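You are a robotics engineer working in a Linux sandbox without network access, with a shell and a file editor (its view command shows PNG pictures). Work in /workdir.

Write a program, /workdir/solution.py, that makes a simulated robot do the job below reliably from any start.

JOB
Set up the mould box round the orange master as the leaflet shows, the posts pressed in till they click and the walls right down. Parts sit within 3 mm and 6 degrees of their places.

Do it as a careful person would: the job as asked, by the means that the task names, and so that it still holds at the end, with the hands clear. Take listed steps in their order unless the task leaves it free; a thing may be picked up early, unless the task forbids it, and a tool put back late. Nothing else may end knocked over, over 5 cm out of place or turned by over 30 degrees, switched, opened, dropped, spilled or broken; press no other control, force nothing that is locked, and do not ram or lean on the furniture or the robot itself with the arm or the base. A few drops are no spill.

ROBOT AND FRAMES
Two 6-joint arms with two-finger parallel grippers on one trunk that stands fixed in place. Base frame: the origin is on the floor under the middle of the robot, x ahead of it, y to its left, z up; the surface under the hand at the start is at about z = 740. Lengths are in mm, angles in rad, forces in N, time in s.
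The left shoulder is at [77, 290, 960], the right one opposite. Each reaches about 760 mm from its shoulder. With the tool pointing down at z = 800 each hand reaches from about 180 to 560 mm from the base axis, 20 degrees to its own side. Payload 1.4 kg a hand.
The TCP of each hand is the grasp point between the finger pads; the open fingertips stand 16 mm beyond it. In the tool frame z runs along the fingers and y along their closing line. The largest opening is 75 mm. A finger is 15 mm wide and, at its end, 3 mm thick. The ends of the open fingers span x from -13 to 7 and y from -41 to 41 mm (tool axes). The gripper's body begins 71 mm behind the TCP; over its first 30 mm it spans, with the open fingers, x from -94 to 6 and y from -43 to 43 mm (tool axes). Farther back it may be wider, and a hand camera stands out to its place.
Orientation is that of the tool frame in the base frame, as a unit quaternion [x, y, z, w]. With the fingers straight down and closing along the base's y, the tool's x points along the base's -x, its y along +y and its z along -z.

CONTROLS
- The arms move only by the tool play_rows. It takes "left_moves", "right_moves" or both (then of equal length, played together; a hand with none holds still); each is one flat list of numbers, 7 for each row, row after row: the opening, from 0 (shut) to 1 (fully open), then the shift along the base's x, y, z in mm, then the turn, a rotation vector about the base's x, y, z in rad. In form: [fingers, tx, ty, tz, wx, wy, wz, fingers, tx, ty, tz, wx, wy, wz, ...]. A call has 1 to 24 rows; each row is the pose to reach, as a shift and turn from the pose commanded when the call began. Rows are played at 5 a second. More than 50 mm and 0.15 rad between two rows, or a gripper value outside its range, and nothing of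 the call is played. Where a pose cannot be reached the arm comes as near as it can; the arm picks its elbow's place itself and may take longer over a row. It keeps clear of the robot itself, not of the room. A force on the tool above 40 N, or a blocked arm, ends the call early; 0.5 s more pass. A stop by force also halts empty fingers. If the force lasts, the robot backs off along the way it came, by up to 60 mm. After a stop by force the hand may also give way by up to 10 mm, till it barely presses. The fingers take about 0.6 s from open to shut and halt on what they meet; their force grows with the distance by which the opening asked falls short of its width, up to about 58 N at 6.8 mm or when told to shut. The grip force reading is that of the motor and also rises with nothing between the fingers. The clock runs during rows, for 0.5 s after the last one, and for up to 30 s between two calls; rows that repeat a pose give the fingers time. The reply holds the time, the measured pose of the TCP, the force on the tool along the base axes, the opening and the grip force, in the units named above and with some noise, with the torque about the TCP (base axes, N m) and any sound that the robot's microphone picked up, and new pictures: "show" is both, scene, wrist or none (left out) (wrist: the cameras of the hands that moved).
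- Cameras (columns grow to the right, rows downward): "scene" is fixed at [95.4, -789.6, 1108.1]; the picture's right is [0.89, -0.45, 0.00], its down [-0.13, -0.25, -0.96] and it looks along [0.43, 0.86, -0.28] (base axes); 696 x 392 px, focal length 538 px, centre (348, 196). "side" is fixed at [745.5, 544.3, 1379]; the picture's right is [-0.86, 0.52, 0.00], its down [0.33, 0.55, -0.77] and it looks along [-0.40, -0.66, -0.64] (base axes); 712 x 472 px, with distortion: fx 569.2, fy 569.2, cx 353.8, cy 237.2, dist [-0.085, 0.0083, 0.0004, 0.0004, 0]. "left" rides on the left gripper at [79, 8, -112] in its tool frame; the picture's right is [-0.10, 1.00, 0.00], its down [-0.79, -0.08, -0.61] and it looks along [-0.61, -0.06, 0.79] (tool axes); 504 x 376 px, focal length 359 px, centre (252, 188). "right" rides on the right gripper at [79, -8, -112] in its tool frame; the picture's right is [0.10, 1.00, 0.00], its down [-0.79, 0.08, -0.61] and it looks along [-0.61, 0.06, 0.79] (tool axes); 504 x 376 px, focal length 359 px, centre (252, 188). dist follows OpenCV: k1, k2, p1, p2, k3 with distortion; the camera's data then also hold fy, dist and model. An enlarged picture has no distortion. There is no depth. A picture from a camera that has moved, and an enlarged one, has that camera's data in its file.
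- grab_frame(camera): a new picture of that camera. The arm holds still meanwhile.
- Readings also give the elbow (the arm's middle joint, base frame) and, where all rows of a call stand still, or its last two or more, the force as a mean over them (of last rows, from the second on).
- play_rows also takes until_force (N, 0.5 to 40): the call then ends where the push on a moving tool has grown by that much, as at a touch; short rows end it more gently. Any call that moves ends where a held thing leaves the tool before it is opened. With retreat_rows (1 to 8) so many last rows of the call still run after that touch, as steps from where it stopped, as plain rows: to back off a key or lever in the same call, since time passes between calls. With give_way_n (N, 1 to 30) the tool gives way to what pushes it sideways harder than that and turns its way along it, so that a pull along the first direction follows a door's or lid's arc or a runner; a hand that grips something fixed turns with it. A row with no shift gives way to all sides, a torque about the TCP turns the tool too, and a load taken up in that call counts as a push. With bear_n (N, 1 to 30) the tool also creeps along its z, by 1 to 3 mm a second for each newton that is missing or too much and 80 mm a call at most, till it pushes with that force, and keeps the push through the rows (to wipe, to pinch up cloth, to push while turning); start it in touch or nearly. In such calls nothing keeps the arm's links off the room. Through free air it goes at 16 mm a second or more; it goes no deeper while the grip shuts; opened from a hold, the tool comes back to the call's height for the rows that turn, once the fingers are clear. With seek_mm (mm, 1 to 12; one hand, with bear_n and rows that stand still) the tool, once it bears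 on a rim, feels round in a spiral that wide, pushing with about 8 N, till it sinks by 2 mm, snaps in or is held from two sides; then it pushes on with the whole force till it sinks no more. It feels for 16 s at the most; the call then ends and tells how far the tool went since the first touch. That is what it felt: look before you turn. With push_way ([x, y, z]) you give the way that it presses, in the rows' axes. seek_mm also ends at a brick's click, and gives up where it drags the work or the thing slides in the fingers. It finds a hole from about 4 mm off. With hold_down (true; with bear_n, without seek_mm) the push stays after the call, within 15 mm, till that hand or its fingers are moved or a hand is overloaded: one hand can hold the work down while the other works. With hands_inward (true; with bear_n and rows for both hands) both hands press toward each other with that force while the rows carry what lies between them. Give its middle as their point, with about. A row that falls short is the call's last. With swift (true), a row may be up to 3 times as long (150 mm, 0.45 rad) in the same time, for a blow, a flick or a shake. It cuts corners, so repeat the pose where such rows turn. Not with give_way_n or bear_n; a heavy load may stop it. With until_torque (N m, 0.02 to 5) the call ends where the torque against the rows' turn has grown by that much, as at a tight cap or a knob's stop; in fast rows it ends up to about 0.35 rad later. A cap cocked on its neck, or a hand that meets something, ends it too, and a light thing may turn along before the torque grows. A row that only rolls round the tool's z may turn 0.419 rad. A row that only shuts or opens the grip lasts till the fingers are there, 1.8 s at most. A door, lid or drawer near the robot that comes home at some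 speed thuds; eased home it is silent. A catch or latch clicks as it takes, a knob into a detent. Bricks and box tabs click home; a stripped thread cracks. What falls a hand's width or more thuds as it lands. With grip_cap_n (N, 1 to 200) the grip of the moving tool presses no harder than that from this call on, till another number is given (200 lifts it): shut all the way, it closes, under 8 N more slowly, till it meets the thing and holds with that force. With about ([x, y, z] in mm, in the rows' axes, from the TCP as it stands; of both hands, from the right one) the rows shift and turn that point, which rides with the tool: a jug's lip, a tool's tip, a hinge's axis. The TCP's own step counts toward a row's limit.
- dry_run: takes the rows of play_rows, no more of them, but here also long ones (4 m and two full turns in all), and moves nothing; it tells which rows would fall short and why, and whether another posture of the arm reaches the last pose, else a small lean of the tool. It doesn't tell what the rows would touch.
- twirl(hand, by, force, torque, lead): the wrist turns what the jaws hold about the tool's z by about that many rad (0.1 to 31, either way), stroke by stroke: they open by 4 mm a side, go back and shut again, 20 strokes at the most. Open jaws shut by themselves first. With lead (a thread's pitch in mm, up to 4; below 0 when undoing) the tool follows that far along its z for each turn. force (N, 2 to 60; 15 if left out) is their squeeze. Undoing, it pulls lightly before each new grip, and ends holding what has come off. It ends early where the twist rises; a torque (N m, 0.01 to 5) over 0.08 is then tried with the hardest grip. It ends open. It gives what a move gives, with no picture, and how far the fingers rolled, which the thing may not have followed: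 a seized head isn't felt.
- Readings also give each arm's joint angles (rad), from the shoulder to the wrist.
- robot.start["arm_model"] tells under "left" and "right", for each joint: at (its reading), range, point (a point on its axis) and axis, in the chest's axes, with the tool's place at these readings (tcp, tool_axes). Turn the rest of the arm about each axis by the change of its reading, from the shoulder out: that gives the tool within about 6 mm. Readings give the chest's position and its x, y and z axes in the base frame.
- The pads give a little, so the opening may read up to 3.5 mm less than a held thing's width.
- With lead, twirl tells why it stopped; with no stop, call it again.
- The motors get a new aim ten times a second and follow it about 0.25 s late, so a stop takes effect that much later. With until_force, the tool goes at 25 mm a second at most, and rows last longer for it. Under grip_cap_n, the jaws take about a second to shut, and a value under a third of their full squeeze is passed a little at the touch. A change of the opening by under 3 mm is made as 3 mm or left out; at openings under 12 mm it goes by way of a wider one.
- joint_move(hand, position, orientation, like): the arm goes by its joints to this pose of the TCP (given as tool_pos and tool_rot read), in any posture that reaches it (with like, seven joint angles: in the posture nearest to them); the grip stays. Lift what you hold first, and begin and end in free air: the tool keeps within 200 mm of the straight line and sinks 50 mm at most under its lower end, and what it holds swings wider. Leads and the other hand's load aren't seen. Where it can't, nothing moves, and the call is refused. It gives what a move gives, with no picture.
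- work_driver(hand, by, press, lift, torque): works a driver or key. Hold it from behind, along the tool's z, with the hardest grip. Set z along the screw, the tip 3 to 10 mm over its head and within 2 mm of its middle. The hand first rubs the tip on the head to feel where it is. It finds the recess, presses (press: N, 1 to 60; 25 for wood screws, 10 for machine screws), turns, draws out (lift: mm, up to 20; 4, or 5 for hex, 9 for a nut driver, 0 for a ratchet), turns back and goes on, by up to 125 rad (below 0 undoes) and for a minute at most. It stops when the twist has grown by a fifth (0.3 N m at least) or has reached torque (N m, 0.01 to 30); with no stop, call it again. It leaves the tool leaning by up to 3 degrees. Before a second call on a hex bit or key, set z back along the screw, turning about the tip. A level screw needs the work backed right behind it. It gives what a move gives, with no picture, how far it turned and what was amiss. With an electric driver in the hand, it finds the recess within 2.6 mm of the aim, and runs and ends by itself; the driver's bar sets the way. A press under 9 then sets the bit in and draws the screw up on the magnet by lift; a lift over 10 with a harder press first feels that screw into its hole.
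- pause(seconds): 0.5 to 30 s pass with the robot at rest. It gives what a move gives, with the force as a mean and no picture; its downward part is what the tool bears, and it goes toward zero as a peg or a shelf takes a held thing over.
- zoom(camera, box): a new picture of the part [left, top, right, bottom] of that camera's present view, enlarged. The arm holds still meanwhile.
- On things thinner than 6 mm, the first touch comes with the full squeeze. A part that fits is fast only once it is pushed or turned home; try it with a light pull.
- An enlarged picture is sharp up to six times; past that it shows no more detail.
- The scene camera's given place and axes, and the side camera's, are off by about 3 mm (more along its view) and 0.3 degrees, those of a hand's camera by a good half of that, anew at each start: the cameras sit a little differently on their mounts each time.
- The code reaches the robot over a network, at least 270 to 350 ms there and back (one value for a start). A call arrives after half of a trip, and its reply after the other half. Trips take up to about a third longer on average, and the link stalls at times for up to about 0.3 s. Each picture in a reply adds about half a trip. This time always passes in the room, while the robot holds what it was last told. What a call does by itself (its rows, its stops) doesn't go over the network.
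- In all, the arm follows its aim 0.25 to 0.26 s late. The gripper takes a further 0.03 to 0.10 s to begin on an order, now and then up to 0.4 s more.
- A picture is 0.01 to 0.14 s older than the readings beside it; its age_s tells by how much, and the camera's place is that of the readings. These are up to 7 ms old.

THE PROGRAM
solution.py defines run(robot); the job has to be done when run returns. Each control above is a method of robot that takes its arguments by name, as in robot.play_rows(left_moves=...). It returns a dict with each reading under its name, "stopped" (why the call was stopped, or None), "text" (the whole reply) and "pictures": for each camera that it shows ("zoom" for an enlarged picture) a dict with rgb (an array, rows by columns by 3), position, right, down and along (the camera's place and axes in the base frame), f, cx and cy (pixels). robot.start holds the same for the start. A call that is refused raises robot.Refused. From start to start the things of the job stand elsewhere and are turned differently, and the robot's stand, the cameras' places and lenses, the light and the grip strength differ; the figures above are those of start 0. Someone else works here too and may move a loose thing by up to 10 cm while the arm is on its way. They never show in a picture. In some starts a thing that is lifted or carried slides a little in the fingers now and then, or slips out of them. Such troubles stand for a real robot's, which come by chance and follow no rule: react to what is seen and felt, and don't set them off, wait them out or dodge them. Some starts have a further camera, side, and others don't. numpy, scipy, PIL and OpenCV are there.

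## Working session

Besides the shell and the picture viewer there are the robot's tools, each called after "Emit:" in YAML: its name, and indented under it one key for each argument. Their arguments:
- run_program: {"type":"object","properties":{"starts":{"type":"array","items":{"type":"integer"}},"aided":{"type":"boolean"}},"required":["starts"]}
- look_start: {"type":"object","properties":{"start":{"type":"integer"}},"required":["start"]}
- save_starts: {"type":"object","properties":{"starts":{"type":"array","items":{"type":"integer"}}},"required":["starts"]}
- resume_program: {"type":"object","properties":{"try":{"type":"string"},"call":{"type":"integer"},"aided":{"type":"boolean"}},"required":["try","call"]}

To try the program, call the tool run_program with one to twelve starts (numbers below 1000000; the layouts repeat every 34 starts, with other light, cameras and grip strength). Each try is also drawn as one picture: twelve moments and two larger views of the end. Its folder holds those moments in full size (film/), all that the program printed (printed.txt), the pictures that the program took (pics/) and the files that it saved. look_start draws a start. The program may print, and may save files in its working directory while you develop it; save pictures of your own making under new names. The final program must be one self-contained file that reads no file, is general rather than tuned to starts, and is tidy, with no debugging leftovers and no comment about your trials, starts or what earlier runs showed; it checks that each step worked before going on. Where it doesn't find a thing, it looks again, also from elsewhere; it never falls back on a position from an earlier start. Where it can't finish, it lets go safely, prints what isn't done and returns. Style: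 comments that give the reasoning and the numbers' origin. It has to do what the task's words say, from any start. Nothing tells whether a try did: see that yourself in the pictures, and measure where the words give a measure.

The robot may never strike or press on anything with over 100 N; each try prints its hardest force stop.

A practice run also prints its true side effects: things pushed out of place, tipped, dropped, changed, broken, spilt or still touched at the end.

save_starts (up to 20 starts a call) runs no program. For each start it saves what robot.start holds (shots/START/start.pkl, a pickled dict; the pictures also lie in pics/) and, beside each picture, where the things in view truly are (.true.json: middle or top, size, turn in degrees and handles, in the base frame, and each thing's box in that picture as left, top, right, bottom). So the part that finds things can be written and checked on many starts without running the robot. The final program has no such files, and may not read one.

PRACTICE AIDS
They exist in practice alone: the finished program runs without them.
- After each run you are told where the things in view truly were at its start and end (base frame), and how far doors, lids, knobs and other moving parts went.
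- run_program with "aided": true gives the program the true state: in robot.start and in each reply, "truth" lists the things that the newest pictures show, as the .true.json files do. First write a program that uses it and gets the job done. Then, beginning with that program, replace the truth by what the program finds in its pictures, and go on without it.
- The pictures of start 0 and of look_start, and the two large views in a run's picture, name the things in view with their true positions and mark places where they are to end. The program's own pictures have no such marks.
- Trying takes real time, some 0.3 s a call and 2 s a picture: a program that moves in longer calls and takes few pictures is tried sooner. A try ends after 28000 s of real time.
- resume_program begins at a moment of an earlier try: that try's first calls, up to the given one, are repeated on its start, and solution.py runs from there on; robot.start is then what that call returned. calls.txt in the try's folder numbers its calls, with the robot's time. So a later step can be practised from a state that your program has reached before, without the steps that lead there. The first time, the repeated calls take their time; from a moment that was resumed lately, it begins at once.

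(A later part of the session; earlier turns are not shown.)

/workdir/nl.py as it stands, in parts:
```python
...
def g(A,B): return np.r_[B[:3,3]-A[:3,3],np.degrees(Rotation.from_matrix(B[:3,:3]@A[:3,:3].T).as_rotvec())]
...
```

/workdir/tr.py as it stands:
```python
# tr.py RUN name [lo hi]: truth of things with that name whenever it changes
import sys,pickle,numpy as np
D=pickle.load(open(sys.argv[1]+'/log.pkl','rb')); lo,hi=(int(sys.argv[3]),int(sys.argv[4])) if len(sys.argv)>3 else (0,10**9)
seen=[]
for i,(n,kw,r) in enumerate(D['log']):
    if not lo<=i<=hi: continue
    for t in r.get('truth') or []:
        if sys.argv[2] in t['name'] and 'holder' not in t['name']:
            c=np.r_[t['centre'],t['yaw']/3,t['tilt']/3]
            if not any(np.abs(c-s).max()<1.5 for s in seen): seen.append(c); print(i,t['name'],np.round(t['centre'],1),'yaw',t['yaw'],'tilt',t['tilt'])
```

Emit:
run_program:
  starts: [132,134,119,118,129,114,131,135,116,123]
  aided: true

```text
start 132: the program ran to its end; ended at 1251 s after 691 calls; force stops 0; side effects: none; picture: runs/021_start132/film.png
truly, at the start (base frame, mm): mould base plate middle [466.0, 34.0, 752.0], turned -7.0 degrees; fluted master model middle [603.0, 137.0, 756.0], turned 164.0 degrees; long white wall middle [496.0, -201.0, 774.0], turned -63.0 degrees; notched blue wall middle [539.0, -180.0, 774.0], turned -63.0 degrees; long white wall middle [582.0, -158.0, 774.0], turned -63.0 degrees; notched blue wall middle [625.0, -136.0, 774.0], turned -63.0 degrees; yellow bridge bar middle [700.0, 199.0, 749.0], turned 88.0 degrees; red pouring funnel middle [604.0, -28.0, 763.0], turned 82.0 degrees; slotted corner post middle [392.0, 281.0, 750.0], turned -71.0 degrees;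 slotted corner post middle [422.0, 235.0, 750.0], turned 75.0 degrees; slotted corner post middle [501.0, 345.0, 750.0], turned 95.0 degrees; slotted corner post middle [528.0, 214.0, 783.0], turned -90.0 degrees; small orange stud middle [491.0, -412.0, 760.0], turned -90.0 degrees; post holder middle [502.0, 240.0, 750.0], turned -90.0 degrees; large teal stud middle [491.0, -370.0, 760.0], turned -90.0 degrees; small orange stud middle [491.0, -328.0, 760.0], turned -90.0 degrees
truly, at the end (base frame, mm): mould base plate middle [466.0, 34.0, 752.0], turned -7.0 degrees; fluted master model middle [466.0, 34.0, 772.0], turned 172.0 degrees; long white wall middle [461.0, -8.0, 782.0], turned -7.0 degrees; notched blue wall middle [521.0, 27.0, 782.0], turned 83.0 degrees; long white wall middle [471.0, 75.0, 782.0], turned -7.0 degrees; notched blue wall middle [411.0, 40.0, 782.0], turned 83.0 degrees; yellow bridge bar middle [465.0, 33.0, 805.0], turned 173.0 degrees; red pouring funnel middle [466.0, 33.0, 822.0], turned 60.0 degrees; slotted corner post middle [526.0, 69.0, 780.0], turned 82.0 degrees; slotted corner post middle [407.0, -1.0, 780.0], turned 173.0 degrees; slotted corner post middle [417.0, 82.0, 780.0], turned 83.0 degrees; slotted corner post middle [516.0, -14.0, 780.0], turned -98.0 degrees; small orange stud middle [491.0, -412.0, 760.0], turned -90.0 degrees; large teal stud middle [491.0, -370.0, 760.0], turned -90.0 degrees; small orange stud middle [491.0, -328.0, 760.0], turned -90.0 degrees; stud holder middle [512.0, -370.0, 749.0], turned -90.0 degrees
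cal 14 1.1 [array([-0.1,  0. ,  0.2,  2.3, -0.1, -2.5]), array([ 0. , -0.1, -0. ,  2.3,  0.6, -3.3])]
The mould box is set up.
cpu 130 s, wall 955 s, 691 calls {'play_rows': [346, 448.3], 'joint_move': [2, 0.6], 'grab_frame': [135, 86.0], 'zoom': [208, 130.9]}

start 134: the program ran to its end; ended at 1217 s after 611 calls; force stops 0; side effects: none; picture: runs/021_start134/film.png
truly, at the start (base frame, mm): mould base plate middle [472.0, 73.0, 752.0], turned -7.0 degrees; fluted master model middle [533.0, 375.0, 756.0], turned -111.0 degrees; long white wall middle [445.0, -184.0, 774.0], turned -64.0 degrees; notched blue wall middle [488.0, -163.0, 774.0], turned -64.0 degrees; long white wall middle [532.0, -142.0, 774.0], turned -64.0 degrees; notched blue wall middle [575.0, -122.0, 774.0], turned -64.0 degrees; yellow bridge bar middle [682.0, 74.0, 749.0], turned -114.0 degrees; red pouring funnel middle [744.0, 330.0, 763.0], turned 121.0 degrees; slotted corner post middle [453.0, 240.0, 750.0], turned -79.0 degrees; slotted corner post middle [537.0, 214.0, 783.0], turned -72.0 degrees; slotted corner post middle [570.0, 280.0, 783.0], turned -72.0 degrees; slotted corner post middle [586.0, 230.0, 783.0], turned -72.0 degrees; wall holder middle [510.0, -153.0, 750.0], turned -64.0 degrees; small orange stud middle [541.0, -328.0, 760.0], turned -90.0 degrees; large teal stud middle [541.0, -370.0, 760.0], turned -90.0 degrees; small orange stud middle [583.0, -328.0, 760.0], turned -90.0 degrees
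truly, at the end (base frame, mm): mould base plate middle [471.0, 73.0, 752.0], turned -7.0 degrees; fluted master model middle [471.0, 73.0, 772.0], turned -118.0 degrees; long white wall middle [476.0, 115.0, 782.0], turned -7.0 degrees; notched blue wall middle [526.0, 67.0, 782.0], turned -96.0 degrees; long white wall middle [466.0, 32.0, 782.0], turned -6.0 degrees; notched blue wall middle [417.0, 80.0, 782.0], turned 83.0 degrees; yellow bridge bar middle [472.0, 73.0, 805.0], turned -6.0 degrees; red pouring funnel middle [472.0, 73.0, 822.0], turned 114.0 degrees; slotted corner post middle [422.0, 121.0, 780.0], turned 83.0 degrees; slotted corner post middle [521.0, 25.0, 780.0], turned -99.0 degrees; slotted corner post middle [531.0, 108.0, 780.0], turned 173.0 degrees; slotted corner post middle [412.0, 37.0, 780.0], turned -97.0 degrees; small orange stud middle [541.0, -412.0, 760.0], turned -90.0 degrees; large teal stud middle [541.0, -370.0, 760.0], turned -90.0 degrees; small orange stud middle [541.0, -328.0, 760.0], turned -90.0 degrees; stud holder middle [562.0, -370.0, 749.0], turned -90.0 degrees
cal 14 1.4 [array([ 0.2, -0.3,  0.1,  1.6,  0.3, -1.8]), array([-0.3,  0.4, -0.5,  3.6, -0.9,  1.6])]
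TROUBLE Trouble the bridge isn't under the hand 510
TROUBLE Moved the bridge isn't where it was 519
The mould box is set up.
cpu 143 s, wall 938 s, 611 calls {'play_rows': [331, 464.7], 'joint_move': [2, 0.6], 'grab_frame': [131, 84.2], 'zoom': [147, 94.8]}

start 119: the program ran to its end; ended at 1224 s after 643 calls; force stops 0; side effects: none; picture: runs/021_start119/film.png
truly, at the start (base frame, mm): mould base plate middle [506.0, 110.0, 752.0], turned 180.0 degrees; fluted master model middle [608.0, 243.0, 756.0], turned 160.0 degrees; long white wall middle [391.0, -45.0, 774.0], turned -110.0 degrees; notched blue wall middle [436.0, -62.0, 774.0], turned -110.0 degrees; long white wall middle [481.0, -79.0, 774.0], turned -110.0 degrees; notched blue wall middle [526.0, -95.0, 774.0], turned -110.0 degrees; yellow bridge bar middle [662.0, 43.0, 749.0], turned 82.0 degrees; red pouring funnel middle [687.0, 462.0, 763.0], turned 97.0 degrees; slotted corner post middle [417.0, 337.0, 750.0], turned 17.0 degrees; slotted corner post middle [385.0, 268.0, 750.0], turned 66.0 degrees; slotted corner post middle [495.0, 389.0, 750.0], turned 87.0 degrees; slotted corner post middle [528.0, 264.0, 783.0], turned -90.0 degrees; small orange stud middle [491.0, -362.0, 760.0], turned -90.0 degrees; large teal stud middle [491.0, -320.0, 760.0], turned -90.0 degrees; small orange stud middle [491.0, -278.0, 760.0], turned -90.0 degrees; post holder middle [502.0, 290.0, 750.0], turned -90.0 degrees
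truly, at the end (base frame, mm): mould base plate middle [506.0, 110.0, 752.0], turned 180.0 degrees; fluted master model middle [506.0, 111.0, 772.0], turned 160.0 degrees; long white wall middle [506.0, 152.0, 782.0], turned 0.0 degrees; notched blue wall middle [451.0, 111.0, 782.0], turned -90.0 degrees; long white wall middle [505.0, 68.0, 782.0], turned 179.0 degrees; notched blue wall middle [561.0, 109.0, 782.0], turned -90.0 degrees; yellow bridge bar middle [505.0, 110.0, 805.0], turned 180.0 degrees; red pouring funnel middle [506.0, 110.0, 822.0], turned 96.0 degrees; slotted corner post middle [451.0, 153.0, 780.0], turned 90.0 degrees; slotted corner post middle [561.0, 152.0, 780.0], turned 180.0 degrees; slotted corner post middle [451.0, 69.0, 780.0], turned 179.0 degrees; slotted corner post middle [561.0, 68.0, 780.0], turned -90.0 degrees; small orange stud middle [491.0, -362.0, 760.0], turned -90.0 degrees; large teal stud middle [491.0, -320.0, 760.0], turned -90.0 degrees; large teal stud middle [533.0, -362.0, 760.0], turned -90.0 degrees; small orange stud middle [491.0, -278.0, 760.0], turned -90.0 degrees
cal 14 1.1 [array([ 0.3, -0.3, -0.5, -2. ,  0.6,  2.8]), array([ 0.4,  0.4, -0.5, -0.6,  1.6,  3. ])]
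The mould box is set up.
cpu 122 s, wall 941 s, 643 calls {'play_rows': [333, 465.9], 'joint_move': [2, 0.6], 'grab_frame': [126, 78.6], 'zoom': [182, 119.0]}

start 118: the program ran to its end; ended at 1279 s after 676 calls; force stops 0; side effects: none; picture: runs/021_start118/film.png
truly, at the start (base frame, mm): mould base plate middle [491.0, 58.0, 752.0], turned -114.0 degrees; fluted master model middle [341.0, -16.0, 756.0], turned -70.0 degrees; long white wall middle [389.0, -127.0, 774.0], turned -100.0 degrees; notched blue wall middle [436.0, -136.0, 774.0], turned -100.0 degrees; long white wall middle [483.0, -144.0, 774.0], turned -100.0 degrees; notched blue wall middle [530.0, -152.0, 774.0], turned -100.0 degrees; yellow bridge bar middle [650.0, 40.0, 749.0], turned 69.0 degrees; red pouring funnel middle [577.0, 397.0, 763.0], turned -67.0 degrees; slotted corner post middle [372.0, 302.0, 750.0], turned 41.0 degrees; slotted corner post middle [366.0, 258.0, 750.0], turned 160.0 degrees; slotted corner post middle [472.0, 346.0, 750.0], turned -79.0 degrees; slotted corner post middle [477.0, 211.0, 783.0], turned -95.0 degrees; post holder middle [454.0, 239.0, 750.0], turned -95.0 degrees; wall holder middle [459.0, -140.0, 750.0], turned -100.0 degrees; funnel holder middle [566.0, 305.0, 752.0], turned -90.0 degrees; small orange stud middle [441.0, -328.0, 760.0], turned -90.0 degrees
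truly, at the end (base frame, mm): mould base plate middle [491.0, 58.0, 752.0], turned -114.0 degrees; fluted master model middle [491.0, 59.0, 772.0], turned 146.0 degrees; long white wall middle [529.0, 41.0, 782.0], turned -114.0 degrees; notched blue wall middle [513.0, 108.0, 782.0], turned -24.0 degrees; long white wall middle [452.0, 75.0, 782.0], turned -114.0 degrees; notched blue wall middle [468.0, 8.0, 782.0], turned 156.0 degrees; yellow bridge bar middle [490.0, 59.0, 805.0], turned 66.0 degrees; red pouring funnel middle [489.0, 59.0, 822.0], turned -106.0 degrees; slotted corner post middle [475.0, 125.0, 780.0], turned 65.0 degrees; slotted corner post middle [430.0, 25.0, 780.0], turned 156.0 degrees; slotted corner post middle [506.0, -9.0, 780.0], turned 66.0 degrees; slotted corner post middle [551.0, 91.0, 780.0], turned -114.0 degrees; small orange stud middle [441.0, -412.0, 760.0], turned -90.0 degrees; large teal stud middle [441.0, -370.0, 760.0], turned -90.0 degrees; small orange stud middle [441.0, -328.0, 760.0], turned -90.0 degrees; large teal stud middle [483.0, -412.0, 760.0], turned -90.0 degrees
cal 14 2.0 [array([-0.4, -0.3, -0.4, -1.6, -1.4,  2.6]), array([ 0.4,  0.1, -0.4,  0.8,  1. , -2.6])]
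The mould box is set up.
cpu 145 s, wall 991 s, 676 calls {'play_rows': [351, 473.1], 'joint_move': [2, 0.6], 'grab_frame': [136, 88.4], 'zoom': [187, 123.3]}

start 129: the program ran to its end; ended at 2019 s after 1086 calls; force stops 0; side effects: none; picture: runs/021_start129/film.png
truly, at the start (base frame, mm): mould base plate middle [464.0, -45.0, 752.0], turned -41.0 degrees; fluted master model middle [692.0, 201.0, 756.0], turned 145.0 degrees; long white wall middle [425.0, -247.0, 774.0], turned -111.0 degrees; notched blue wall middle [470.0, -264.0, 774.0], turned -111.0 degrees; long white wall middle [515.0, -281.0, 774.0], turned -111.0 degrees; notched blue wall middle [560.0, -298.0, 774.0], turned -111.0 degrees; yellow bridge bar middle [653.0, -139.0, 749.0], turned -73.0 degrees; red pouring funnel middle [633.0, 41.0, 763.0], turned -9.0 degrees; slotted corner post middle [402.0, 169.0, 750.0], turned 53.0 degrees; slotted corner post middle [415.0, 99.0, 750.0], turned 146.0 degrees; slotted corner post middle [524.0, 254.0, 750.0], turned 17.0 degrees; slotted corner post middle [528.0, 114.0, 783.0], turned -90.0 degrees; post holder middle [502.0, 140.0, 750.0], turned -90.0 degrees; wall holder middle [493.0, -273.0, 750.0], turned -111.0 degrees; small orange stud middle [491.0, -428.0, 760.0], turned -90.0 degrees; small orange stud middle [533.0, -428.0, 760.0], turned -90.0 degrees
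truly, at the end (base frame, mm): mould base plate middle [464.0, -45.0, 752.0], turned -41.0 degrees; fluted master model middle [464.0, -44.0, 772.0], turned 88.0 degrees; long white wall middle [492.0, -13.0, 782.0], turned -41.0 degrees; notched blue wall middle [422.0, -9.0, 782.0], turned -131.0 degrees; long white wall middle [437.0, -77.0, 782.0], turned 139.0 degrees; notched blue wall middle [505.0, -81.0, 782.0], turned -131.0 degrees; yellow bridge bar middle [464.0, -46.0, 805.0], turned 139.0 degrees; red pouring funnel middle [464.0, -46.0, 822.0], turned -20.0 degrees; slotted corner post middle [478.0, -112.0, 780.0], turned -132.0 degrees; slotted corner post middle [395.0, -40.0, 780.0], turned 139.0 degrees; slotted corner post middle [450.0, 23.0, 780.0], turned -131.0 degrees; slotted corner post middle [533.0, -49.0, 780.0], turned -132.0 degrees; small orange stud middle [491.0, -428.0, 760.0], turned -90.0 degrees; large teal stud middle [491.0, -470.0, 760.0], turned -90.0 degrees; small orange stud middle [491.0, -512.0, 760.0], turned -90.0 degrees; stud holder middle [512.0, -470.0, 749.0], turned -90.0 degrees
cal 14 1.6 [array([ 0.3,  0.3, -0.3,  0.2,  1.4, -2.8]), array([0. , 0.3, 0.2, 2.4, 0.5, 1.2])]
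TROUBLE Trouble the post isn't under the hand 341
TROUBLE Moved the post isn't where it was 350
TROUBLE Moved the master slipped out 437
TROUBLE Trouble the white wall can't be set there as it is held 592
The mould box is set up.
cpu 265 s, wall 1531 s, 1086 calls {'play_rows': [631, 823.4], 'joint_move': [4, 1.6], 'grab_frame': [244, 141.6], 'zoom': [207, 129.1]}

start 114: the program ran to its end; ended at 1281 s after 724 calls; force stops 0; side effects: none; picture: runs/021_start114/film.png
truly, at the start (base frame, mm): mould base plate middle [461.0, -16.0, 752.0], turned 170.0 degrees; fluted master model middle [690.0, 116.0, 756.0], turned -43.0 degrees; long white wall middle [456.0, -181.0, 774.0], turned -109.0 degrees; notched blue wall middle [502.0, -196.0, 774.0], turned -109.0 degrees; long white wall middle [547.0, -212.0, 774.0], turned -109.0 degrees; notched blue wall middle [593.0, -227.0, 774.0], turned -109.0 degrees; yellow bridge bar middle [734.0, -240.0, 749.0], turned -126.0 degrees; red pouring funnel middle [418.0, 129.0, 763.0], turned -168.0 degrees; slotted corner post middle [397.0, 275.0, 750.0], turned 34.0 degrees; slotted corner post middle [527.0, 132.0, 783.0], turned -96.0 degrees; slotted corner post middle [504.0, 329.0, 750.0], turned 84.0 degrees; slotted corner post middle [578.0, 126.0, 783.0], turned -96.0 degrees; small orange stud middle [491.0, -462.0, 760.0], turned -90.0 degrees; post holder middle [555.0, 155.0, 750.0], turned -96.0 degrees; large teal stud middle [491.0, -420.0, 760.0], turned -90.0 degrees; small orange stud middle [491.0, -378.0, 760.0], turned -90.0 degrees
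truly, at the end (base frame, mm): mould base plate middle [461.0, -16.0, 752.0], turned 170.0 degrees; fluted master model middle [461.0, -16.0, 772.0], turned 10.0 degrees; long white wall middle [453.0, -57.0, 782.0], turned 170.0 degrees; notched blue wall middle [407.0, -6.0, 782.0], turned -100.0 degrees; long white wall middle [468.0, 25.0, 782.0], turned 170.0 degrees; notched blue wall middle [515.0, -26.0, 782.0], turned -100.0 degrees; yellow bridge bar middle [460.0, -16.0, 805.0], turned 170.0 degrees; red pouring funnel middle [460.0, -16.0, 822.0], turned 153.0 degrees; slotted corner post middle [414.0, 35.0, 780.0], turned -10.0 degrees; slotted corner post middle [522.0, 16.0, 780.0], turned -100.0 degrees; slotted corner post middle [399.0, -47.0, 780.0], turned 170.0 degrees; slotted corner post middle [508.0, -67.0, 780.0], turned -101.0 degrees; large teal stud middle [491.0, -420.0, 760.0], turned -90.0 degrees; small orange stud middle [491.0, -462.0, 760.0], turned -90.0 degrees; small orange stud middle [491.0, -378.0, 760.0], turned -90.0 degrees; stud holder middle [512.0, -420.0, 749.0], turned -90.0 degrees
cal 14 1.4 [array([-0.5,  0.2, -0.4,  0.1, -0.3,  2.9]), array([ 0.5,  0.2, -0. ,  1.5,  1.9, -1.1])]
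The mould box is set up.
cpu 138 s, wall 1004 s, 724 calls {'play_rows': [386, 502.3], 'joint_move': [2, 0.6], 'grab_frame': [149, 92.3], 'zoom': [187, 120.4]}

start 131: the program ran to its end; ended at 1353 s after 765 calls; force stops 0; side effects: none; picture: runs/021_start131/film.png
truly, at the start (base frame, mm): mould base plate middle [433.0, -61.0, 752.0], turned -15.0 degrees; fluted master model middle [587.0, 10.0, 756.0], turned -53.0 degrees; long white wall middle [455.0, -305.0, 774.0], turned -61.0 degrees; notched blue wall middle [497.0, -282.0, 774.0], turned -61.0 degrees; long white wall middle [539.0, -258.0, 774.0], turned -61.0 degrees; notched blue wall middle [581.0, -235.0, 774.0], turned -61.0 degrees; yellow bridge bar middle [668.0, 156.0, 749.0], turned -90.0 degrees; red pouring funnel middle [628.0, -121.0, 763.0], turned 6.0 degrees; slotted corner post middle [360.0, 189.0, 750.0], turned 81.0 degrees; slotted corner post middle [382.0, 97.0, 750.0], turned 83.0 degrees; slotted corner post middle [443.0, 262.0, 750.0], turned -139.0 degrees; slotted corner post middle [489.0, 111.0, 783.0], turned -93.0 degrees; large teal stud middle [441.0, -470.0, 760.0], turned -90.0 degrees; small orange stud middle [441.0, -512.0, 760.0], turned -90.0 degrees; small orange stud middle [441.0, -428.0, 760.0], turned -90.0 degrees; post holder middle [464.0, 138.0, 750.0], turned -93.0 degrees
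truly, at the end (base frame, mm): mould base plate middle [433.0, -61.0, 752.0], turned -15.0 degrees; fluted master model middle [433.0, -61.0, 772.0], turned -96.0 degrees; long white wall middle [421.0, -102.0, 782.0], turned -15.0 degrees; notched blue wall middle [380.0, -47.0, 782.0], turned 75.0 degrees; long white wall middle [444.0, -21.0, 782.0], turned -15.0 degrees; notched blue wall middle [486.0, -76.0, 782.0], turned 75.0 degrees; yellow bridge bar middle [432.0, -61.0, 805.0], turned -15.0 degrees; red pouring funnel middle [431.0, -62.0, 822.0], turned -54.0 degrees; slotted corner post middle [475.0, -116.0, 780.0], turned -105.0 degrees; slotted corner post middle [369.0, -87.0, 780.0], turned 165.0 degrees; slotted corner post middle [390.0, -6.0, 780.0], turned 165.0 degrees; slotted corner post middle [497.0, -35.0, 780.0], turned -105.0 degrees; small orange stud middle [441.0, -428.0, 760.0], turned -90.0 degrees; large teal stud middle [441.0, -470.0, 760.0], turned -90.0 degrees; small orange stud middle [441.0, -512.0, 760.0], turned -90.0 degrees; stud holder middle [462.0, -470.0, 749.0], turned -90.0 degrees
cal 14 1.9 [array([-0.5,  0.3, -0. , -0.7,  0. , -3.1]), array([-0.2, -0. ,  0. ,  1.5,  1.1, -0.7])]
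TROUBLE Moved the post slipped out 418
The mould box is set up.
cpu 163 s, wall 1043 s, 765 calls {'play_rows': [372, 481.2], 'joint_move': [5, 1.6], 'grab_frame': [149, 90.0], 'zoom': [239, 145.4]}

start 135: the program ran to its end; ended at 1279 s after 697 calls; force stops 0; side effects: none; picture: runs/021_start135/film.png
truly, at the start (base frame, mm): mould base plate middle [377.0, 20.0, 752.0], turned -170.0 degrees; fluted master model middle [584.0, -45.0, 756.0], turned -155.0 degrees; long white wall middle [409.0, -194.0, 774.0], turned -91.0 degrees; notched blue wall middle [457.0, -194.0, 774.0], turned -91.0 degrees; long white wall middle [505.0, -195.0, 774.0], turned -91.0 degrees; notched blue wall middle [553.0, -196.0, 774.0], turned -91.0 degrees; yellow bridge bar middle [662.0, -180.0, 749.0], turned 101.0 degrees; red pouring funnel middle [652.0, 93.0, 763.0], turned 130.0 degrees; slotted corner post middle [363.0, 283.0, 750.0], turned -109.0 degrees; slotted corner post middle [337.0, 244.0, 750.0], turned -73.0 degrees; slotted corner post middle [457.0, 334.0, 750.0], turned 123.0 degrees; slotted corner post middle [421.0, 159.0, 783.0], turned -106.0 degrees; post holder middle [404.0, 191.0, 750.0], turned -106.0 degrees; wall holder middle [481.0, -195.0, 750.0], turned -91.0 degrees; small orange stud middle [441.0, -378.0, 760.0], turned -90.0 degrees; small orange stud middle [483.0, -378.0, 760.0], turned -90.0 degrees
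truly, at the end (base frame, mm): mould base plate middle [377.0, 19.0, 752.0], turned -170.0 degrees; fluted master model middle [376.0, 20.0, 772.0], turned -174.0 degrees; long white wall middle [383.0, -22.0, 782.0], turned -170.0 degrees; notched blue wall middle [322.0, 10.0, 782.0], turned -80.0 degrees; long white wall middle [369.0, 61.0, 782.0], turned -170.0 degrees; notched blue wall middle [431.0, 29.0, 782.0], turned -80.0 degrees; yellow bridge bar middle [376.0, 20.0, 805.0], turned 10.0 degrees; red pouring funnel middle [376.0, 21.0, 822.0], turned 155.0 degrees; slotted corner post middle [424.0, 70.0, 780.0], turned 100.0 degrees; slotted corner post middle [315.0, 51.0, 780.0], turned 100.0 degrees; slotted corner post middle [330.0, -31.0, 780.0], turned -80.0 degrees; slotted corner post middle [438.0, -12.0, 780.0], turned -80.0 degrees; large teal stud middle [441.0, -420.0, 760.0], turned -90.0 degrees; small orange stud middle [441.0, -462.0, 760.0], turned -90.0 degrees; small orange stud middle [441.0, -378.0, 760.0], turned -90.0 degrees; stud holder middle [462.0, -420.0, 749.0], turned -90.0 degrees
cal 14 1.8 [array([ 0.3, -0. , -0.4, -2.6,  2. , -0.7]), array([ 0.1,  0.5, -0.1,  1.2,  1.1, -2.8])]
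The mould box is set up.
cpu 141 s, wall 988 s, 697 calls {'play_rows': [351, 478.8], 'joint_move': [2, 0.6], 'grab_frame': [142, 89.5], 'zoom': [202, 126.9]}

start 116: the program ran to its end; ended at 1247 s after 695 calls; force stops 0; side effects: none; picture: runs/021_start116/film.png
truly, at the start (base frame, mm): mould base plate middle [390.0, 48.0, 752.0], turned -165.0 degrees; fluted master model middle [562.0, 92.0, 756.0], turned 113.0 degrees; long white wall middle [341.0, -140.0, 774.0], turned -112.0 degrees; notched blue wall middle [386.0, -158.0, 774.0], turned -112.0 degrees; long white wall middle [431.0, -176.0, 774.0], turned -112.0 degrees; notched blue wall middle [475.0, -194.0, 774.0], turned -112.0 degrees; yellow bridge bar middle [625.0, 165.0, 749.0], turned -93.0 degrees; red pouring funnel middle [534.0, 435.0, 763.0], turned 62.0 degrees; slotted corner post middle [357.0, 296.0, 750.0], turned 53.0 degrees; slotted corner post middle [335.0, 229.0, 750.0], turned -156.0 degrees; slotted corner post middle [478.0, 319.0, 750.0], turned 176.0 degrees; slotted corner post middle [478.0, 214.0, 783.0], turned -90.0 degrees; post holder middle [452.0, 240.0, 750.0], turned -90.0 degrees; wall holder middle [408.0, -167.0, 750.0], turned -112.0 degrees; funnel holder middle [566.0, 305.0, 752.0], turned -90.0 degrees; small orange stud middle [441.0, -328.0, 760.0], turned -90.0 degrees
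truly, at the end (base frame, mm): mould base plate middle [390.0, 48.0, 752.0], turned -165.0 degrees; fluted master model middle [390.0, 49.0, 772.0], turned 158.0 degrees; long white wall middle [400.0, 8.0, 782.0], turned -165.0 degrees; notched blue wall middle [336.0, 35.0, 782.0], turned -75.0 degrees; long white wall middle [379.0, 89.0, 782.0], turned -166.0 degrees; notched blue wall middle [443.0, 63.0, 782.0], turned -75.0 degrees; yellow bridge bar middle [389.0, 49.0, 805.0], turned 15.0 degrees; red pouring funnel middle [389.0, 50.0, 822.0], turned 31.0 degrees; slotted corner post middle [326.0, 75.0, 780.0], turned 104.0 degrees; slotted corner post middle [432.0, 103.0, 780.0], turned 105.0 degrees; slotted corner post middle [347.0, -6.0, 780.0], turned 105.0 degrees; slotted corner post middle [454.0, 22.0, 780.0], turned -165.0 degrees; small orange stud middle [441.0, -412.0, 760.0], turned -90.0 degrees; large teal stud middle [441.0, -370.0, 760.0], turned -90.0 degrees; small orange stud middle [441.0, -328.0, 760.0], turned -90.0 degrees; large teal stud middle [483.0, -412.0, 760.0], turned -90.0 degrees
cal 14 1.3 [array([-0.4, -0.1, -0.5,  2.2, -2.2,  3.2]), array([ 0.2,  0.4, -0.2, -0.6,  1.2, -6.2])]
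The mould box is set up.
cpu 141 s, wall 993 s, 695 calls {'play_rows': [346, 458.8], 'joint_move': [2, 0.6], 'grab_frame': [138, 88.0], 'zoom': [209, 130.7]}

start 123: the program ran to its end; ended at 1319 s after 694 calls; force stops 0; side effects: none; picture: runs/021_start123/film.png
truly, at the start (base frame, mm): mould base plate middle [392.0, 46.0, 752.0], turned -23.0 degrees; fluted master model middle [586.0, 53.0, 756.0], turned 145.0 degrees; long white wall middle [371.0, -195.0, 774.0], turned -65.0 degrees; notched blue wall middle [415.0, -174.0, 774.0], turned -65.0 degrees; long white wall middle [458.0, -154.0, 774.0], turned -65.0 degrees; notched blue wall middle [502.0, -133.0, 774.0], turned -65.0 degrees; yellow bridge bar middle [648.0, 217.0, 749.0], turned 75.0 degrees; red pouring funnel middle [289.0, 198.0, 763.0], turned 142.0 degrees; slotted corner post middle [393.0, 355.0, 750.0], turned 139.0 degrees; slotted corner post middle [432.0, 207.0, 783.0], turned -86.0 degrees; slotted corner post middle [449.0, 318.0, 750.0], turned -1.0 degrees; slotted corner post middle [484.0, 211.0, 783.0], turned -86.0 degrees; wall holder middle [437.0, -164.0, 750.0], turned -65.0 degrees; teal t-shirt middle [371.0, 789.0, 766.0], its own corners (two of the hem, then the upper outer ends) [[389.0, 781.0, 741.0], [355.0, 840.0, 741.0], [333.0, 876.0, 745.0], [437.0, 716.0, 741.0]], the middle of its top edge [370.0, 904.0, 741.0], 24% lying open; small orange stud middle [441.0, -328.0, 760.0], turned -90.0 degrees; small orange stud middle [483.0, -328.0, 760.0], turned -90.0 degrees
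truly, at the end (base frame, mm): mould base plate middle [392.0, 46.0, 752.0], turned -23.0 degrees; fluted master model middle [392.0, 47.0, 772.0], turned 151.0 degrees; long white wall middle [409.0, 85.0, 782.0], turned -23.0 degrees; notched blue wall middle [342.0, 68.0, 782.0], turned 67.0 degrees; long white wall middle [375.0, 8.0, 782.0], turned -23.0 degrees; notched blue wall middle [443.0, 25.0, 782.0], turned 67.0 degrees; yellow bridge bar middle [391.0, 47.0, 805.0], turned -23.0 degrees; red pouring funnel middle [391.0, 48.0, 822.0], turned 103.0 degrees; slotted corner post middle [358.0, 107.0, 780.0], turned 67.0 degrees; slotted corner post middle [426.0, -14.0, 780.0], turned 66.0 degrees; slotted corner post middle [325.0, 29.0, 780.0], turned 66.0 degrees; slotted corner post middle [459.0, 63.0, 780.0], turned -113.0 degrees; small orange stud middle [441.0, -412.0, 760.0], turned -90.0 degrees; large teal stud middle [441.0, -370.0, 760.0], turned -90.0 degrees; small orange stud middle [441.0, -328.0, 760.0], turned -90.0 degrees; large teal stud middle [483.0, -412.0, 760.0], turned -90.0 degrees
cal 14 1.5 [array([-0.2, -0.1, -0.1, -0.3,  0.5, -0.3]), array([0.3, 0.2, 0.3, 0.4, 1.9, 0.6])]
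TROUBLE Trouble the post isn't under the hand 353
TROUBLE Moved the post isn't where it was 363
The mould box is set up.
cpu 170 s, wall 1034 s, 694 calls {'play_rows': [355, 488.0], 'joint_move': [2, 0.6], 'grab_frame': [145, 87.1], 'zoom': [192, 123.4]}
```

```bash
cd /workdir && export OMP_NUM_THREADS=1 OPENBLAS_NUM_THREADS=1; cat > t50.py <<'EOF'
import sys,glob,pickle,numpy as np
from nl import g
for d in sorted(glob.glob(sys.argv[1])):
    D=pickle.load(open(d+'/log.pkl','rb')); on=False; out=[]
    for n in D['notes']:
        i,k=n[:2]; a=n[2:]
        if k=='move': on=a[0]=='bridge'; first=True; out+=['| %d %s c%.0f %s'%(i,a[1][0],a[2],'>' if a[4] is None else ':')] if on else []
        if not on: continue
        if k=='take':
            H=a[4]; out.append('skew %.0f lean %.0f'%(np.degrees(np.arccos(min(1,abs(H[1,1])))),np.degrees(np.arcsin(H[2,1]))))
        if k=='gripped': out.append('w%.1f'%a[0])
        if k=='held' and first: out.append('held %.2f %s'%(a[2],g(a[3],a[4]).round())); first=False
        if k=='trouble': out.append(a[0])
        if k=='placed': out.append('placed')
    print(d[-3:],*out)
EOF
python3 t50.py 'runs/021*'; python3 nl.py runs/021_start129 330 900 move,trouble,pass,placed,fallen | cut -c1-150
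```

```text
114 | 615 r c8 : skew 18 lean -10 w25.9 held 0.47 [-2.  1.  2. -4.  0.  2.] placed
116 | 600 l c5 : skew 18 lean 10 w25.9 held 0.51 [-2. -1.  2.  4. -1. -1.] placed
118 | 587 r c18 : skew 18 lean -10 w25.2 held 0.56 [-4.  1.  1. -0.  1.  1.] placed
119 | 556 l c21 : skew 41 lean 10 w25.4 held 0.46 [-7. -1.  7.  1.  0. -1.] placed
123 | 611 l c6 : skew 18 lean -10 w25.8 held 0.48 [ 0. -1.  1.  0. -1.  0.] placed
129 | 997 r c9 : skew 31 lean -10 w25.3 held 0.52 [-5.  0.  5. -1. -0.  1.] placed
131 | 673 l c17 : skew 31 lean 10 w25.7 held 0.43 [-3. -1.  2.  2.  1. -1.] placed
132 | 606 l c20 : skew 31 lean 10 w25.7 held 0.58 [-2. -2.  2.  4.  1. -2.] placed
134 | 481 r c15 > skew 31 lean -10 w25.2 held 0.69 [-5. -0.  1.  0.  1.  1.] | 501 l c2 : skew 0 lean -0 the bridge isn't under the hand | 512 l c2 : the bridge isn't where it was | 531 l c2 : skew 0 lean 0 w25.2 held 0.56 [ 0.  0.  2. -1. -1.  0.] placed
135 | 600 r c25 : skew 48 lean 0 w25.2 held 0.55 [ 0. -0.  1.  0. -2. -0.] placed
332 move post left 4.8 tilt 110 None
340 trouble the post isn't under the hand
343 move post left 7.3 tilt 110 None
349 trouble the post isn't where it was
362 fallen post 0.54 [327.1 165.5 749.8] up [1.0, -0.01, -0.0]
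362 move post left 4.3 tilt 90 None
377 move post right 3.0 tilt 54 [55. 42.]
408 placed post 0.60 [-0.3 -0.4  1.2 -0.3  0.1 -0.2]
408 move post right 1.4 tilt 0 [55. 42.]
424 move master left 2.9 tilt 43 [0. 0.]
436 trouble the master slipped out
451 fallen master 0.61 [676.4 180.9 736.4] up [0.01, 0.0, 1.0]
451 move master left 2.8 tilt 43 [0. 0.]
482 placed master 0.59 [-0.2  0.2 -0.1 -0.3 -0.2 -0. ]
482 move white wall right 1.9 tilt 0 [ 0. 42.]
536 placed white wall 0.84 [-0.  -0.1 -0.1 -0.3  0.1 -0.1]
536 move white wall right 3.1 tilt 12 [  0. -42.]
591 trouble the white wall can't be set there as it is held
642 placed white wall 0.68 [-0.3  0.4  3.7  0.2 -0.2 -0.1]
642 move white wall left 2.8 tilt 24 [  0. -42.]
662 placed white wall 0.71 [-0.8  0.7  2.4  0.2 -0.   0.1]
662 move white wall left 2.8 tilt 24 [  0. -42.]
676 placed white wall 0.65 [-1.3  1.3  3.3  0.9  0.9 -0.3]
676 move white wall left 2.8 tilt 24 [  0. -42.]
690 placed white wall 0.62 [-1.3  1.3  3.2  0.8  0.7 -0.2]
690 move white wall left 2.8 tilt 24 [  0. -42.]
704 placed white wall 0.78 [-0.3  1.   2.2  0.2 -0.3  0.1]
704 move white wall left 2.8 tilt 24 [  0. -42.]
718 placed white wall 0.75 [-0.5  0.8  2.3  0.3 -0.  -0.1]
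718 move white wall left 2.8 tilt 24 [  0. -42.]
732 placed white wall 0.75 [-0.4  0.8  2.3  0.3 -0.2 -0. ]
732 move white wall left 2.8 tilt 24 [  0. -42.]
750 placed white wall 0.72 [-0.6  0.6  2.2  0.1 -0.2  0.4]
750 move white wall left 2.8 tilt 24 [  0. -42.]
764 placed white wall 0.73 [-0.5  0.7  2.5  0.4 -0.  -0. ]
764 move white wall left 2.8 tilt 24 [  0. -42.]
780 placed white wall 0.74 [-0.8  0.9  2.5  0.3 -0.1  0.1]
780 move white wall left 2.8 tilt 24 [  0. -42.]
794 placed white wall 0.74 [-0.6  0.8  2.5  0.4  0.  -0. ]
794 move white wall left 2.8 tilt 24 [  0. -42.]
808 placed white wall 0.61 [-1.4  1.3  3.1  0.7  0.7 -0.2]
808 move white wall left 2.8 tilt 24 [  0. -42.]
822 placed white wall 0.73 [-0.2  0.8  2.1  0.2 -0.2  0.1]
822 move white wall left 2.8 tilt 24 [  0. -42.]
836 placed white wall 0.61 [-1.4  1.3  3.1  0.6  0.6 -0.3]
836 move white wall left 2.8 tilt 24 [  0. -42.]
852 placed white wall 0.72 [-0.8  0.6  2.3  0.3  0.   0. ]
852 move white wall left 2.8 tilt 24 [  0. -42.]
866 placed white wall 0.76 [-0.3  0.8  2.4  0.3 -0.1  0. ]
866 move white wall left 2.8 tilt 24 [  0. -42.]
884 placed white wall 0.73 [-0.6  0.7  2.4  0.3 -0.   0.1]
884 move white wall left 2.8 tilt 24 [  0. -42.]
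```

```bash
cd /workdir && export OMP_NUM_THREADS=1 OPENBLAS_NUM_THREADS=1; python3 tr.py runs/021_start134 bridge 480 540; python3 nl.py runs/021_start129 482 680 move,trouble,placed,gripped,joint,hover,sunk,pressed | cut -c1-150; python3 tr.py runs/021_start129 white 530 1000
```

```text
480 yellow bridge bar [682.  74. 749.] yaw -114.0 tilt 0
491 yellow bridge bar [709.  56. 751.] yaw -145.0 tilt 8
492 yellow bridge bar [705.  54. 755.] yaw -145.0 tilt 9
493 yellow bridge bar [246.  19. 793.] yaw -81.0 tilt 3
494 yellow bridge bar [246.  19. 773.] yaw -80.0 tilt 3
496 yellow bridge bar [247.  14. 752.] yaw -80.0 tilt 2
497 yellow bridge bar [247.  16. 753.] yaw -80.0 tilt 2
498 yellow bridge bar [245.  17. 749.] yaw -79.0 tilt 2
508 yellow bridge bar [301. -38. 749.] yaw -79.0 tilt 0
538 yellow bridge bar [298. -36. 761.] yaw -79.0 tilt 0
539 yellow bridge bar [472.  74. 838.] yaw -7.0 tilt 1
482 joint master [0.56 0.59 0.52 0.53] 2 [-0.2  0.2 -0.3 -0.2 -0.2  0. ] ERR [-0.3  0.2 -0.1]
482 placed master 0.59 [-0.2  0.2 -0.1 -0.3 -0.2 -0. ]
482 move white wall right 1.9 tilt 0 [ 0. 42.]
497 gripped 4.1 [-2.4 -1.7 -3.  -1.3 -1.2  0.3]
504 joint white wall [0.59 0.42 0.58 0.49] 2 [ 0.  -0.   0.2  0.1  0.1  0. ] ERR [-0.4 -0.   0.1]
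507 joint white wall [0.57 0.46 0.55 0.49] 2 [-0.2  0.1  0.4  0.1  0.   0. ] ERR [-0.4 -0.6  0.4]
507 hover [ 4.1 -0.2 -0.7 -0.1 -0.2 -0.5]
514 joint white wall [0.58 0.49 0.54 0.49] 2 [-0.1  0.1  0.3  0.1  0.   0. ] ERR [-0.1 -0.2 -0.4]
514 hover [ 2.2  1.9  0.1  0.1  0.2 -0.1]
521 joint white wall [0.59 0.55 0.56 0.49] 2 [-0.1  0.1  0.3  0.1  0.   0. ] ERR [-0.5 -0.  -0.3]
521 hover [-0.9 -0.1 -0.2 -0.1  0.8 -0.1]
526 joint white wall [0.58 0.57 0.55 0.48] 2 [-0.  -0.   0.2  0.1  0.1  0. ] ERR [-0.2 -0.2 -0.1]
526 sunk [ 0.1 -0.7 28.9 -0.8  0.5 -0.1]
530 joint white wall [0.66 0.53 0.5 ] 1 [-0.3  0.3  0.3  0.2  0.2  0. ] ERR [-0.2 -0.   0.5]
530 pressed [ 0.1 -0.1  0.5  0.5  0.7  0.1] False
536 joint white wall [0.65 0.84 0.49 0.5 ] 2 [ 0.  -0.1 -0.6 -0.3  0.1 -0.1] ERR [-0.7 -0.   0. ]
536 placed white wall 0.84 [-0.  -0.1 -0.1 -0.3  0.1 -0.1]
536 move white wall right 3.1 tilt 12 [  0. -42.]
548 gripped 4.1 [-0.2  0.6 -1.3  0.1 -1.   0.5]
553 joint white wall [0.44 0.43 0.53 0.52] 2 [ 0.3  0.3  0.1  0.1  0.  -0.6] ERR [-2.   0.9 -0.9]
556 joint white wall [0.5  0.5  0.56 0.52] 2 [-0.  -0.   0.1 -0.   0.  -0. ] ERR [0.  1.1 0.9]
556 hover [ 2.6  3.3 -1.2  0.3  0.6 -0.5]
563 joint white wall [0.61 0.42 0.61 0.53] 2 [ 0. -0.  0. -0.  0. -0.] ERR [-0.2  1.   0.1]
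563 hover [-2.1  1.5 -0.1 -0.8  2.2 -0.2]
570 joint white wall [0.49 0.45 0.58 0.54] 2 [-0.1  0.1 -0.   0.   0.1 -0. ] ERR [0.2 0.4 0.5]
570 hover [ 2.7  0.2 -0.3 -0.7  1.3 -0.1]
577 joint white wall [0.45 0.47 0.57 0.54] 2 [ 0.1 -0.   0.   0.   0.  -0. ] ERR [-0.2  0.9  0.5]
577 hover [-2.  -1.6 -0.5 -0.6  2.6 -0.2]
584 joint white wall [0.57 0.49 0.59 0.53] 2 [ 0. -0. -0. -0. -0. -0.] ERR [0.8 0.3 0.4]
584 hover [-2.2 -2.5 -2.3 -0.4  2.8 -0.4]
590 joint white wall [0.23 0.39 0.56 0.53] 2 [-0.2  1.5 -1.9  1.6 -0.7 -0.1] ERR [ 1.1  5.2 -3.7]
590 sunk [-3.7 -4.8 51.9  1.  -0.2 -0.1]
591 trouble the white wall can't be set there as it is held
600 joint white wall [0.54 0.46 0.56 0.53] 2 [ 0.  -0.   0.1 -0.1 -0.1 -0. ] ERR [-0.5  0.8  0. ]
603 joint white wall [0.44 0.55 0.57 0.52] 2 [-0.   0.   0.1 -0.  -0.   0. ] ERR [0.1 0.5 0.5]
603 hover [ 4.9  3.3 -1.6  0.8  0.3 -0.4]
610 joint white wall [0.49 0.42 0.57 0.53] 2 [ 0.   0.  -0.1  0.   0.  -0. ] ERR [0.3 0.8 0.6]
610 hover [ 2.4  1.1  1.5 -0.5  0.9 -0.3]
617 joint white wall [0.54 0.5  0.62 0.53] 2 [-0. -0. -0. -0.  0. -0.] ERR [0.1 1.1 0.2]
617 hover [-8.9 -5.8 -2.1 -1.3  3.  -0.1]
620 joint white wall [0.46 0.46 0.6  0.51] 2 [-0.2  0.3  0.1  0.2  0.2 -0. ] ERR [0.8 0.4 1. ]
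620 hover [ 4.3  0.2 -1.7  0.6  0.4 -0.7]
627 joint white wall [0.48 0.5  0.56 0.53] 2 [ 0. -0.  0. -0. -0. -0.] ERR [ 0.   1.1 -0.2]
627 hover [ 0.6  1.4  0.3 -0.5  1.3  0. ]
632 joint white wall [0.47 0.69 0.56 0.5 ] 2 [-0.1 -0.  -0.  -0.   0.   0. ] ERR [0.2 0.6 0. ]
632 sunk [-0.7  0.3 24.8 -0.   1.1  0.1]
636 joint white wall [0.46 0.54 0.53] 1 [ 0.1 -0.2  0.3 -0.4 -0.3  0. ] ERR [-0.3  1.3  0.7]
636 pressed [-0.9 -2.7  0.6 -2.5  1.4  0.5] False
642 joint white wall [0.68 0.49 0.51] 1 [-0.3  0.4  3.1  0.2 -0.2 -0.1] ERR [1.  0.1 4. ]
642 placed white wall 0.68 [-0.3  0.4  3.7  0.2 -0.2 -0.1]
642 move white wall left 2.8 tilt 24 [  0. -42.]
646 joint white wall [0.69 0.55] 1 [-0.8  0.4 -0.2 -0.1 -0.3  0. ] ERR [1.7 0.2 3.7]
650 gripped 4.0 [ 0.3 -1.   1.5 -0.2 -0.2 -0.2]
651 joint white wall [0.63 0.52] 1 [-0.3  0.4 -0.1  0.9  0.9 -0.2] ERR [ 0.2 -0.1 -0.2]
653 joint white wall [0.64 0.5 ] 1 [-0.3  0.3 -0.2  0.2  0.2 -0. ] ERR [ 0.7 -0.8  0.8]
653 pressed [-0.1 -0.2  1.7  1.3  1.6 -0.7] False
655 joint white wall [0.67 0.51] 1 [-0.4  0.3 -0.1  0.2  0.2 -0. ] ERR [ 0.6 -0.7  0.6]
655 pressed [-0.  -0.   1.6  1.6  1.3 -0.6] False
657 joint white wall [0.7 0.5] 1 [-0.3  0.2 -0.1  0.6  0.7 -0.1] ERR [ 1.4 -0.6 -0.1]
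657 pressed [ 0.3 -0.3  0.9  2.   1.5 -0.7] False
662 joint white wall [0.71 0.56] 1 [-0.8  0.7  1.5  0.2 -0.   0.1] ERR [-0.6 -0.   2.5]
662 placed white wall 0.71 [-0.8  0.7  2.4  0.2 -0.   0.1]
662 move white wall left 2.8 tilt 24 [  0. -42.]
664 joint white wall [0.6  0.57] 1 [-1.1 -0.3  4.3 -0.3  0.5 -0.1] ERR [ 0.  -0.7  6.8]
668 gripped 4.0 [0.3 1.  1.4 0.  0.  0.1]
669 joint white wall [0.67 0.51] 1 [-0.9  0.1 -0.5  0.3  1.1 -0. ] ERR [-1.  -2.3 -0.4]
671 joint white wall [0.7 0.5] 1 [-0.1  0.1  0.1  0.3  0.3 -0. ] ERR [-0.5 -1.3  0.5]
671 pressed [-1.1  0.1  1.5  1.1  1.  -0.7] False
676 joint white wall [0.65 0.54] 1 [-1.3  1.3  1.8  1.   0.9 -0.3] ERR [-0.8  0.   3.4]
676 placed white wall 0.65 [-1.3  1.3  3.3  0.9  0.9 -0.3]
676 move white wall left 2.8 tilt 24 [  0. -42.]
678 joint white wall [0.55 0.57] 1 [-0.7  0.2  3.9  0.1 -0.1 -0.2] ERR [-0.3 -0.4  7.4]
530 long white wall [ 426. -247.  774.] yaw -111.0 tilt 0
530 long white wall [437. -77. 782.] yaw 139.0 tilt 0
548 long white wall [ 428. -248.  774.] yaw -111.0 tilt 1
549 long white wall [ 429. -248.  786.] yaw -111.0 tilt 1
550 long white wall [491. -15. 850.] yaw -41.0 tilt 1
554 long white wall [495. -11. 843.] yaw -41.0 tilt 3
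557 long white wall [497.  -9. 860.] yaw -41.0 tilt 4
558 long white wall [493.  -8. 849.] yaw -41.0 tilt 3
560 long white wall [494.  -9. 852.] yaw -41.0 tilt 3
561 long white wall [493. -10. 848.] yaw -41.0 tilt 4
564 long white wall [495. -10. 850.] yaw -41.0 tilt 3
566 long white wall [492. -13. 852.] yaw -41.0 tilt 4
567 long white wall [495. -12. 840.] yaw -41.0 tilt 4
568 long white wall [496. -12. 847.] yaw -41.0 tilt 4
572 long white wall [497. -10. 850.] yaw -41.0 tilt 3
573 long white wall [496.  -9. 854.] yaw -41.0 tilt 3
574 long white wall [492. -13. 846.] yaw -41.0 tilt 4
578 long white wall [494. -12. 849.] yaw -41.0 tilt 3
579 long white wall [489. -18. 840.] yaw -41.0 tilt 5
582 long white wall [492. -15. 839.] yaw -41.0 tilt 4
586 long white wall [490. -16. 842.] yaw -41.0 tilt 5
591 long white wall [494. -14. 849.] yaw -41.0 tilt 1
592 long white wall [495. -14. 881.] yaw -41.0 tilt 0
594 long white wall [494. -15. 873.] yaw -41.0 tilt 1
597 long white wall [494. -12. 861.] yaw -41.0 tilt 1
607 long white wall [496. -11. 845.] yaw -41.0 tilt 4
613 long white wall [500.  -3. 863.] yaw -41.0 tilt 3
614 long white wall [495.  -8. 850.] yaw -41.0 tilt 3
615 long white wall [487. -17. 840.] yaw -41.0 tilt 5
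618 long white wall [496. -14. 841.] yaw -41.0 tilt 4
622 long white wall [496. -14. 848.] yaw -41.0 tilt 4
624 long white wall [497. -12. 849.] yaw -41.0 tilt 4
628 long white wall [492. -12. 830.] yaw -41.0 tilt 4
629 long white wall [491. -12. 822.] yaw -41.0 tilt 4
630 long white wall [492. -13. 807.] yaw -41.0 tilt 1
633 long white wall [492. -14. 791.] yaw -41.0 tilt 1
634 long white wall [492. -14. 782.] yaw -41.0 tilt 1
898 long white wall [487. -10. 846.] yaw -40.0 tilt 0
899 long white wall [485. -10. 852.] yaw -40.0 tilt 1
903 long white wall [491. -12. 844.] yaw -41.0 tilt 5
906 long white wall [490. -11. 834.] yaw -41.0 tilt 4
907 long white wall [490. -11. 829.] yaw -41.0 tilt 5
908 long white wall [491. -12. 813.] yaw -41.0 tilt 1
```

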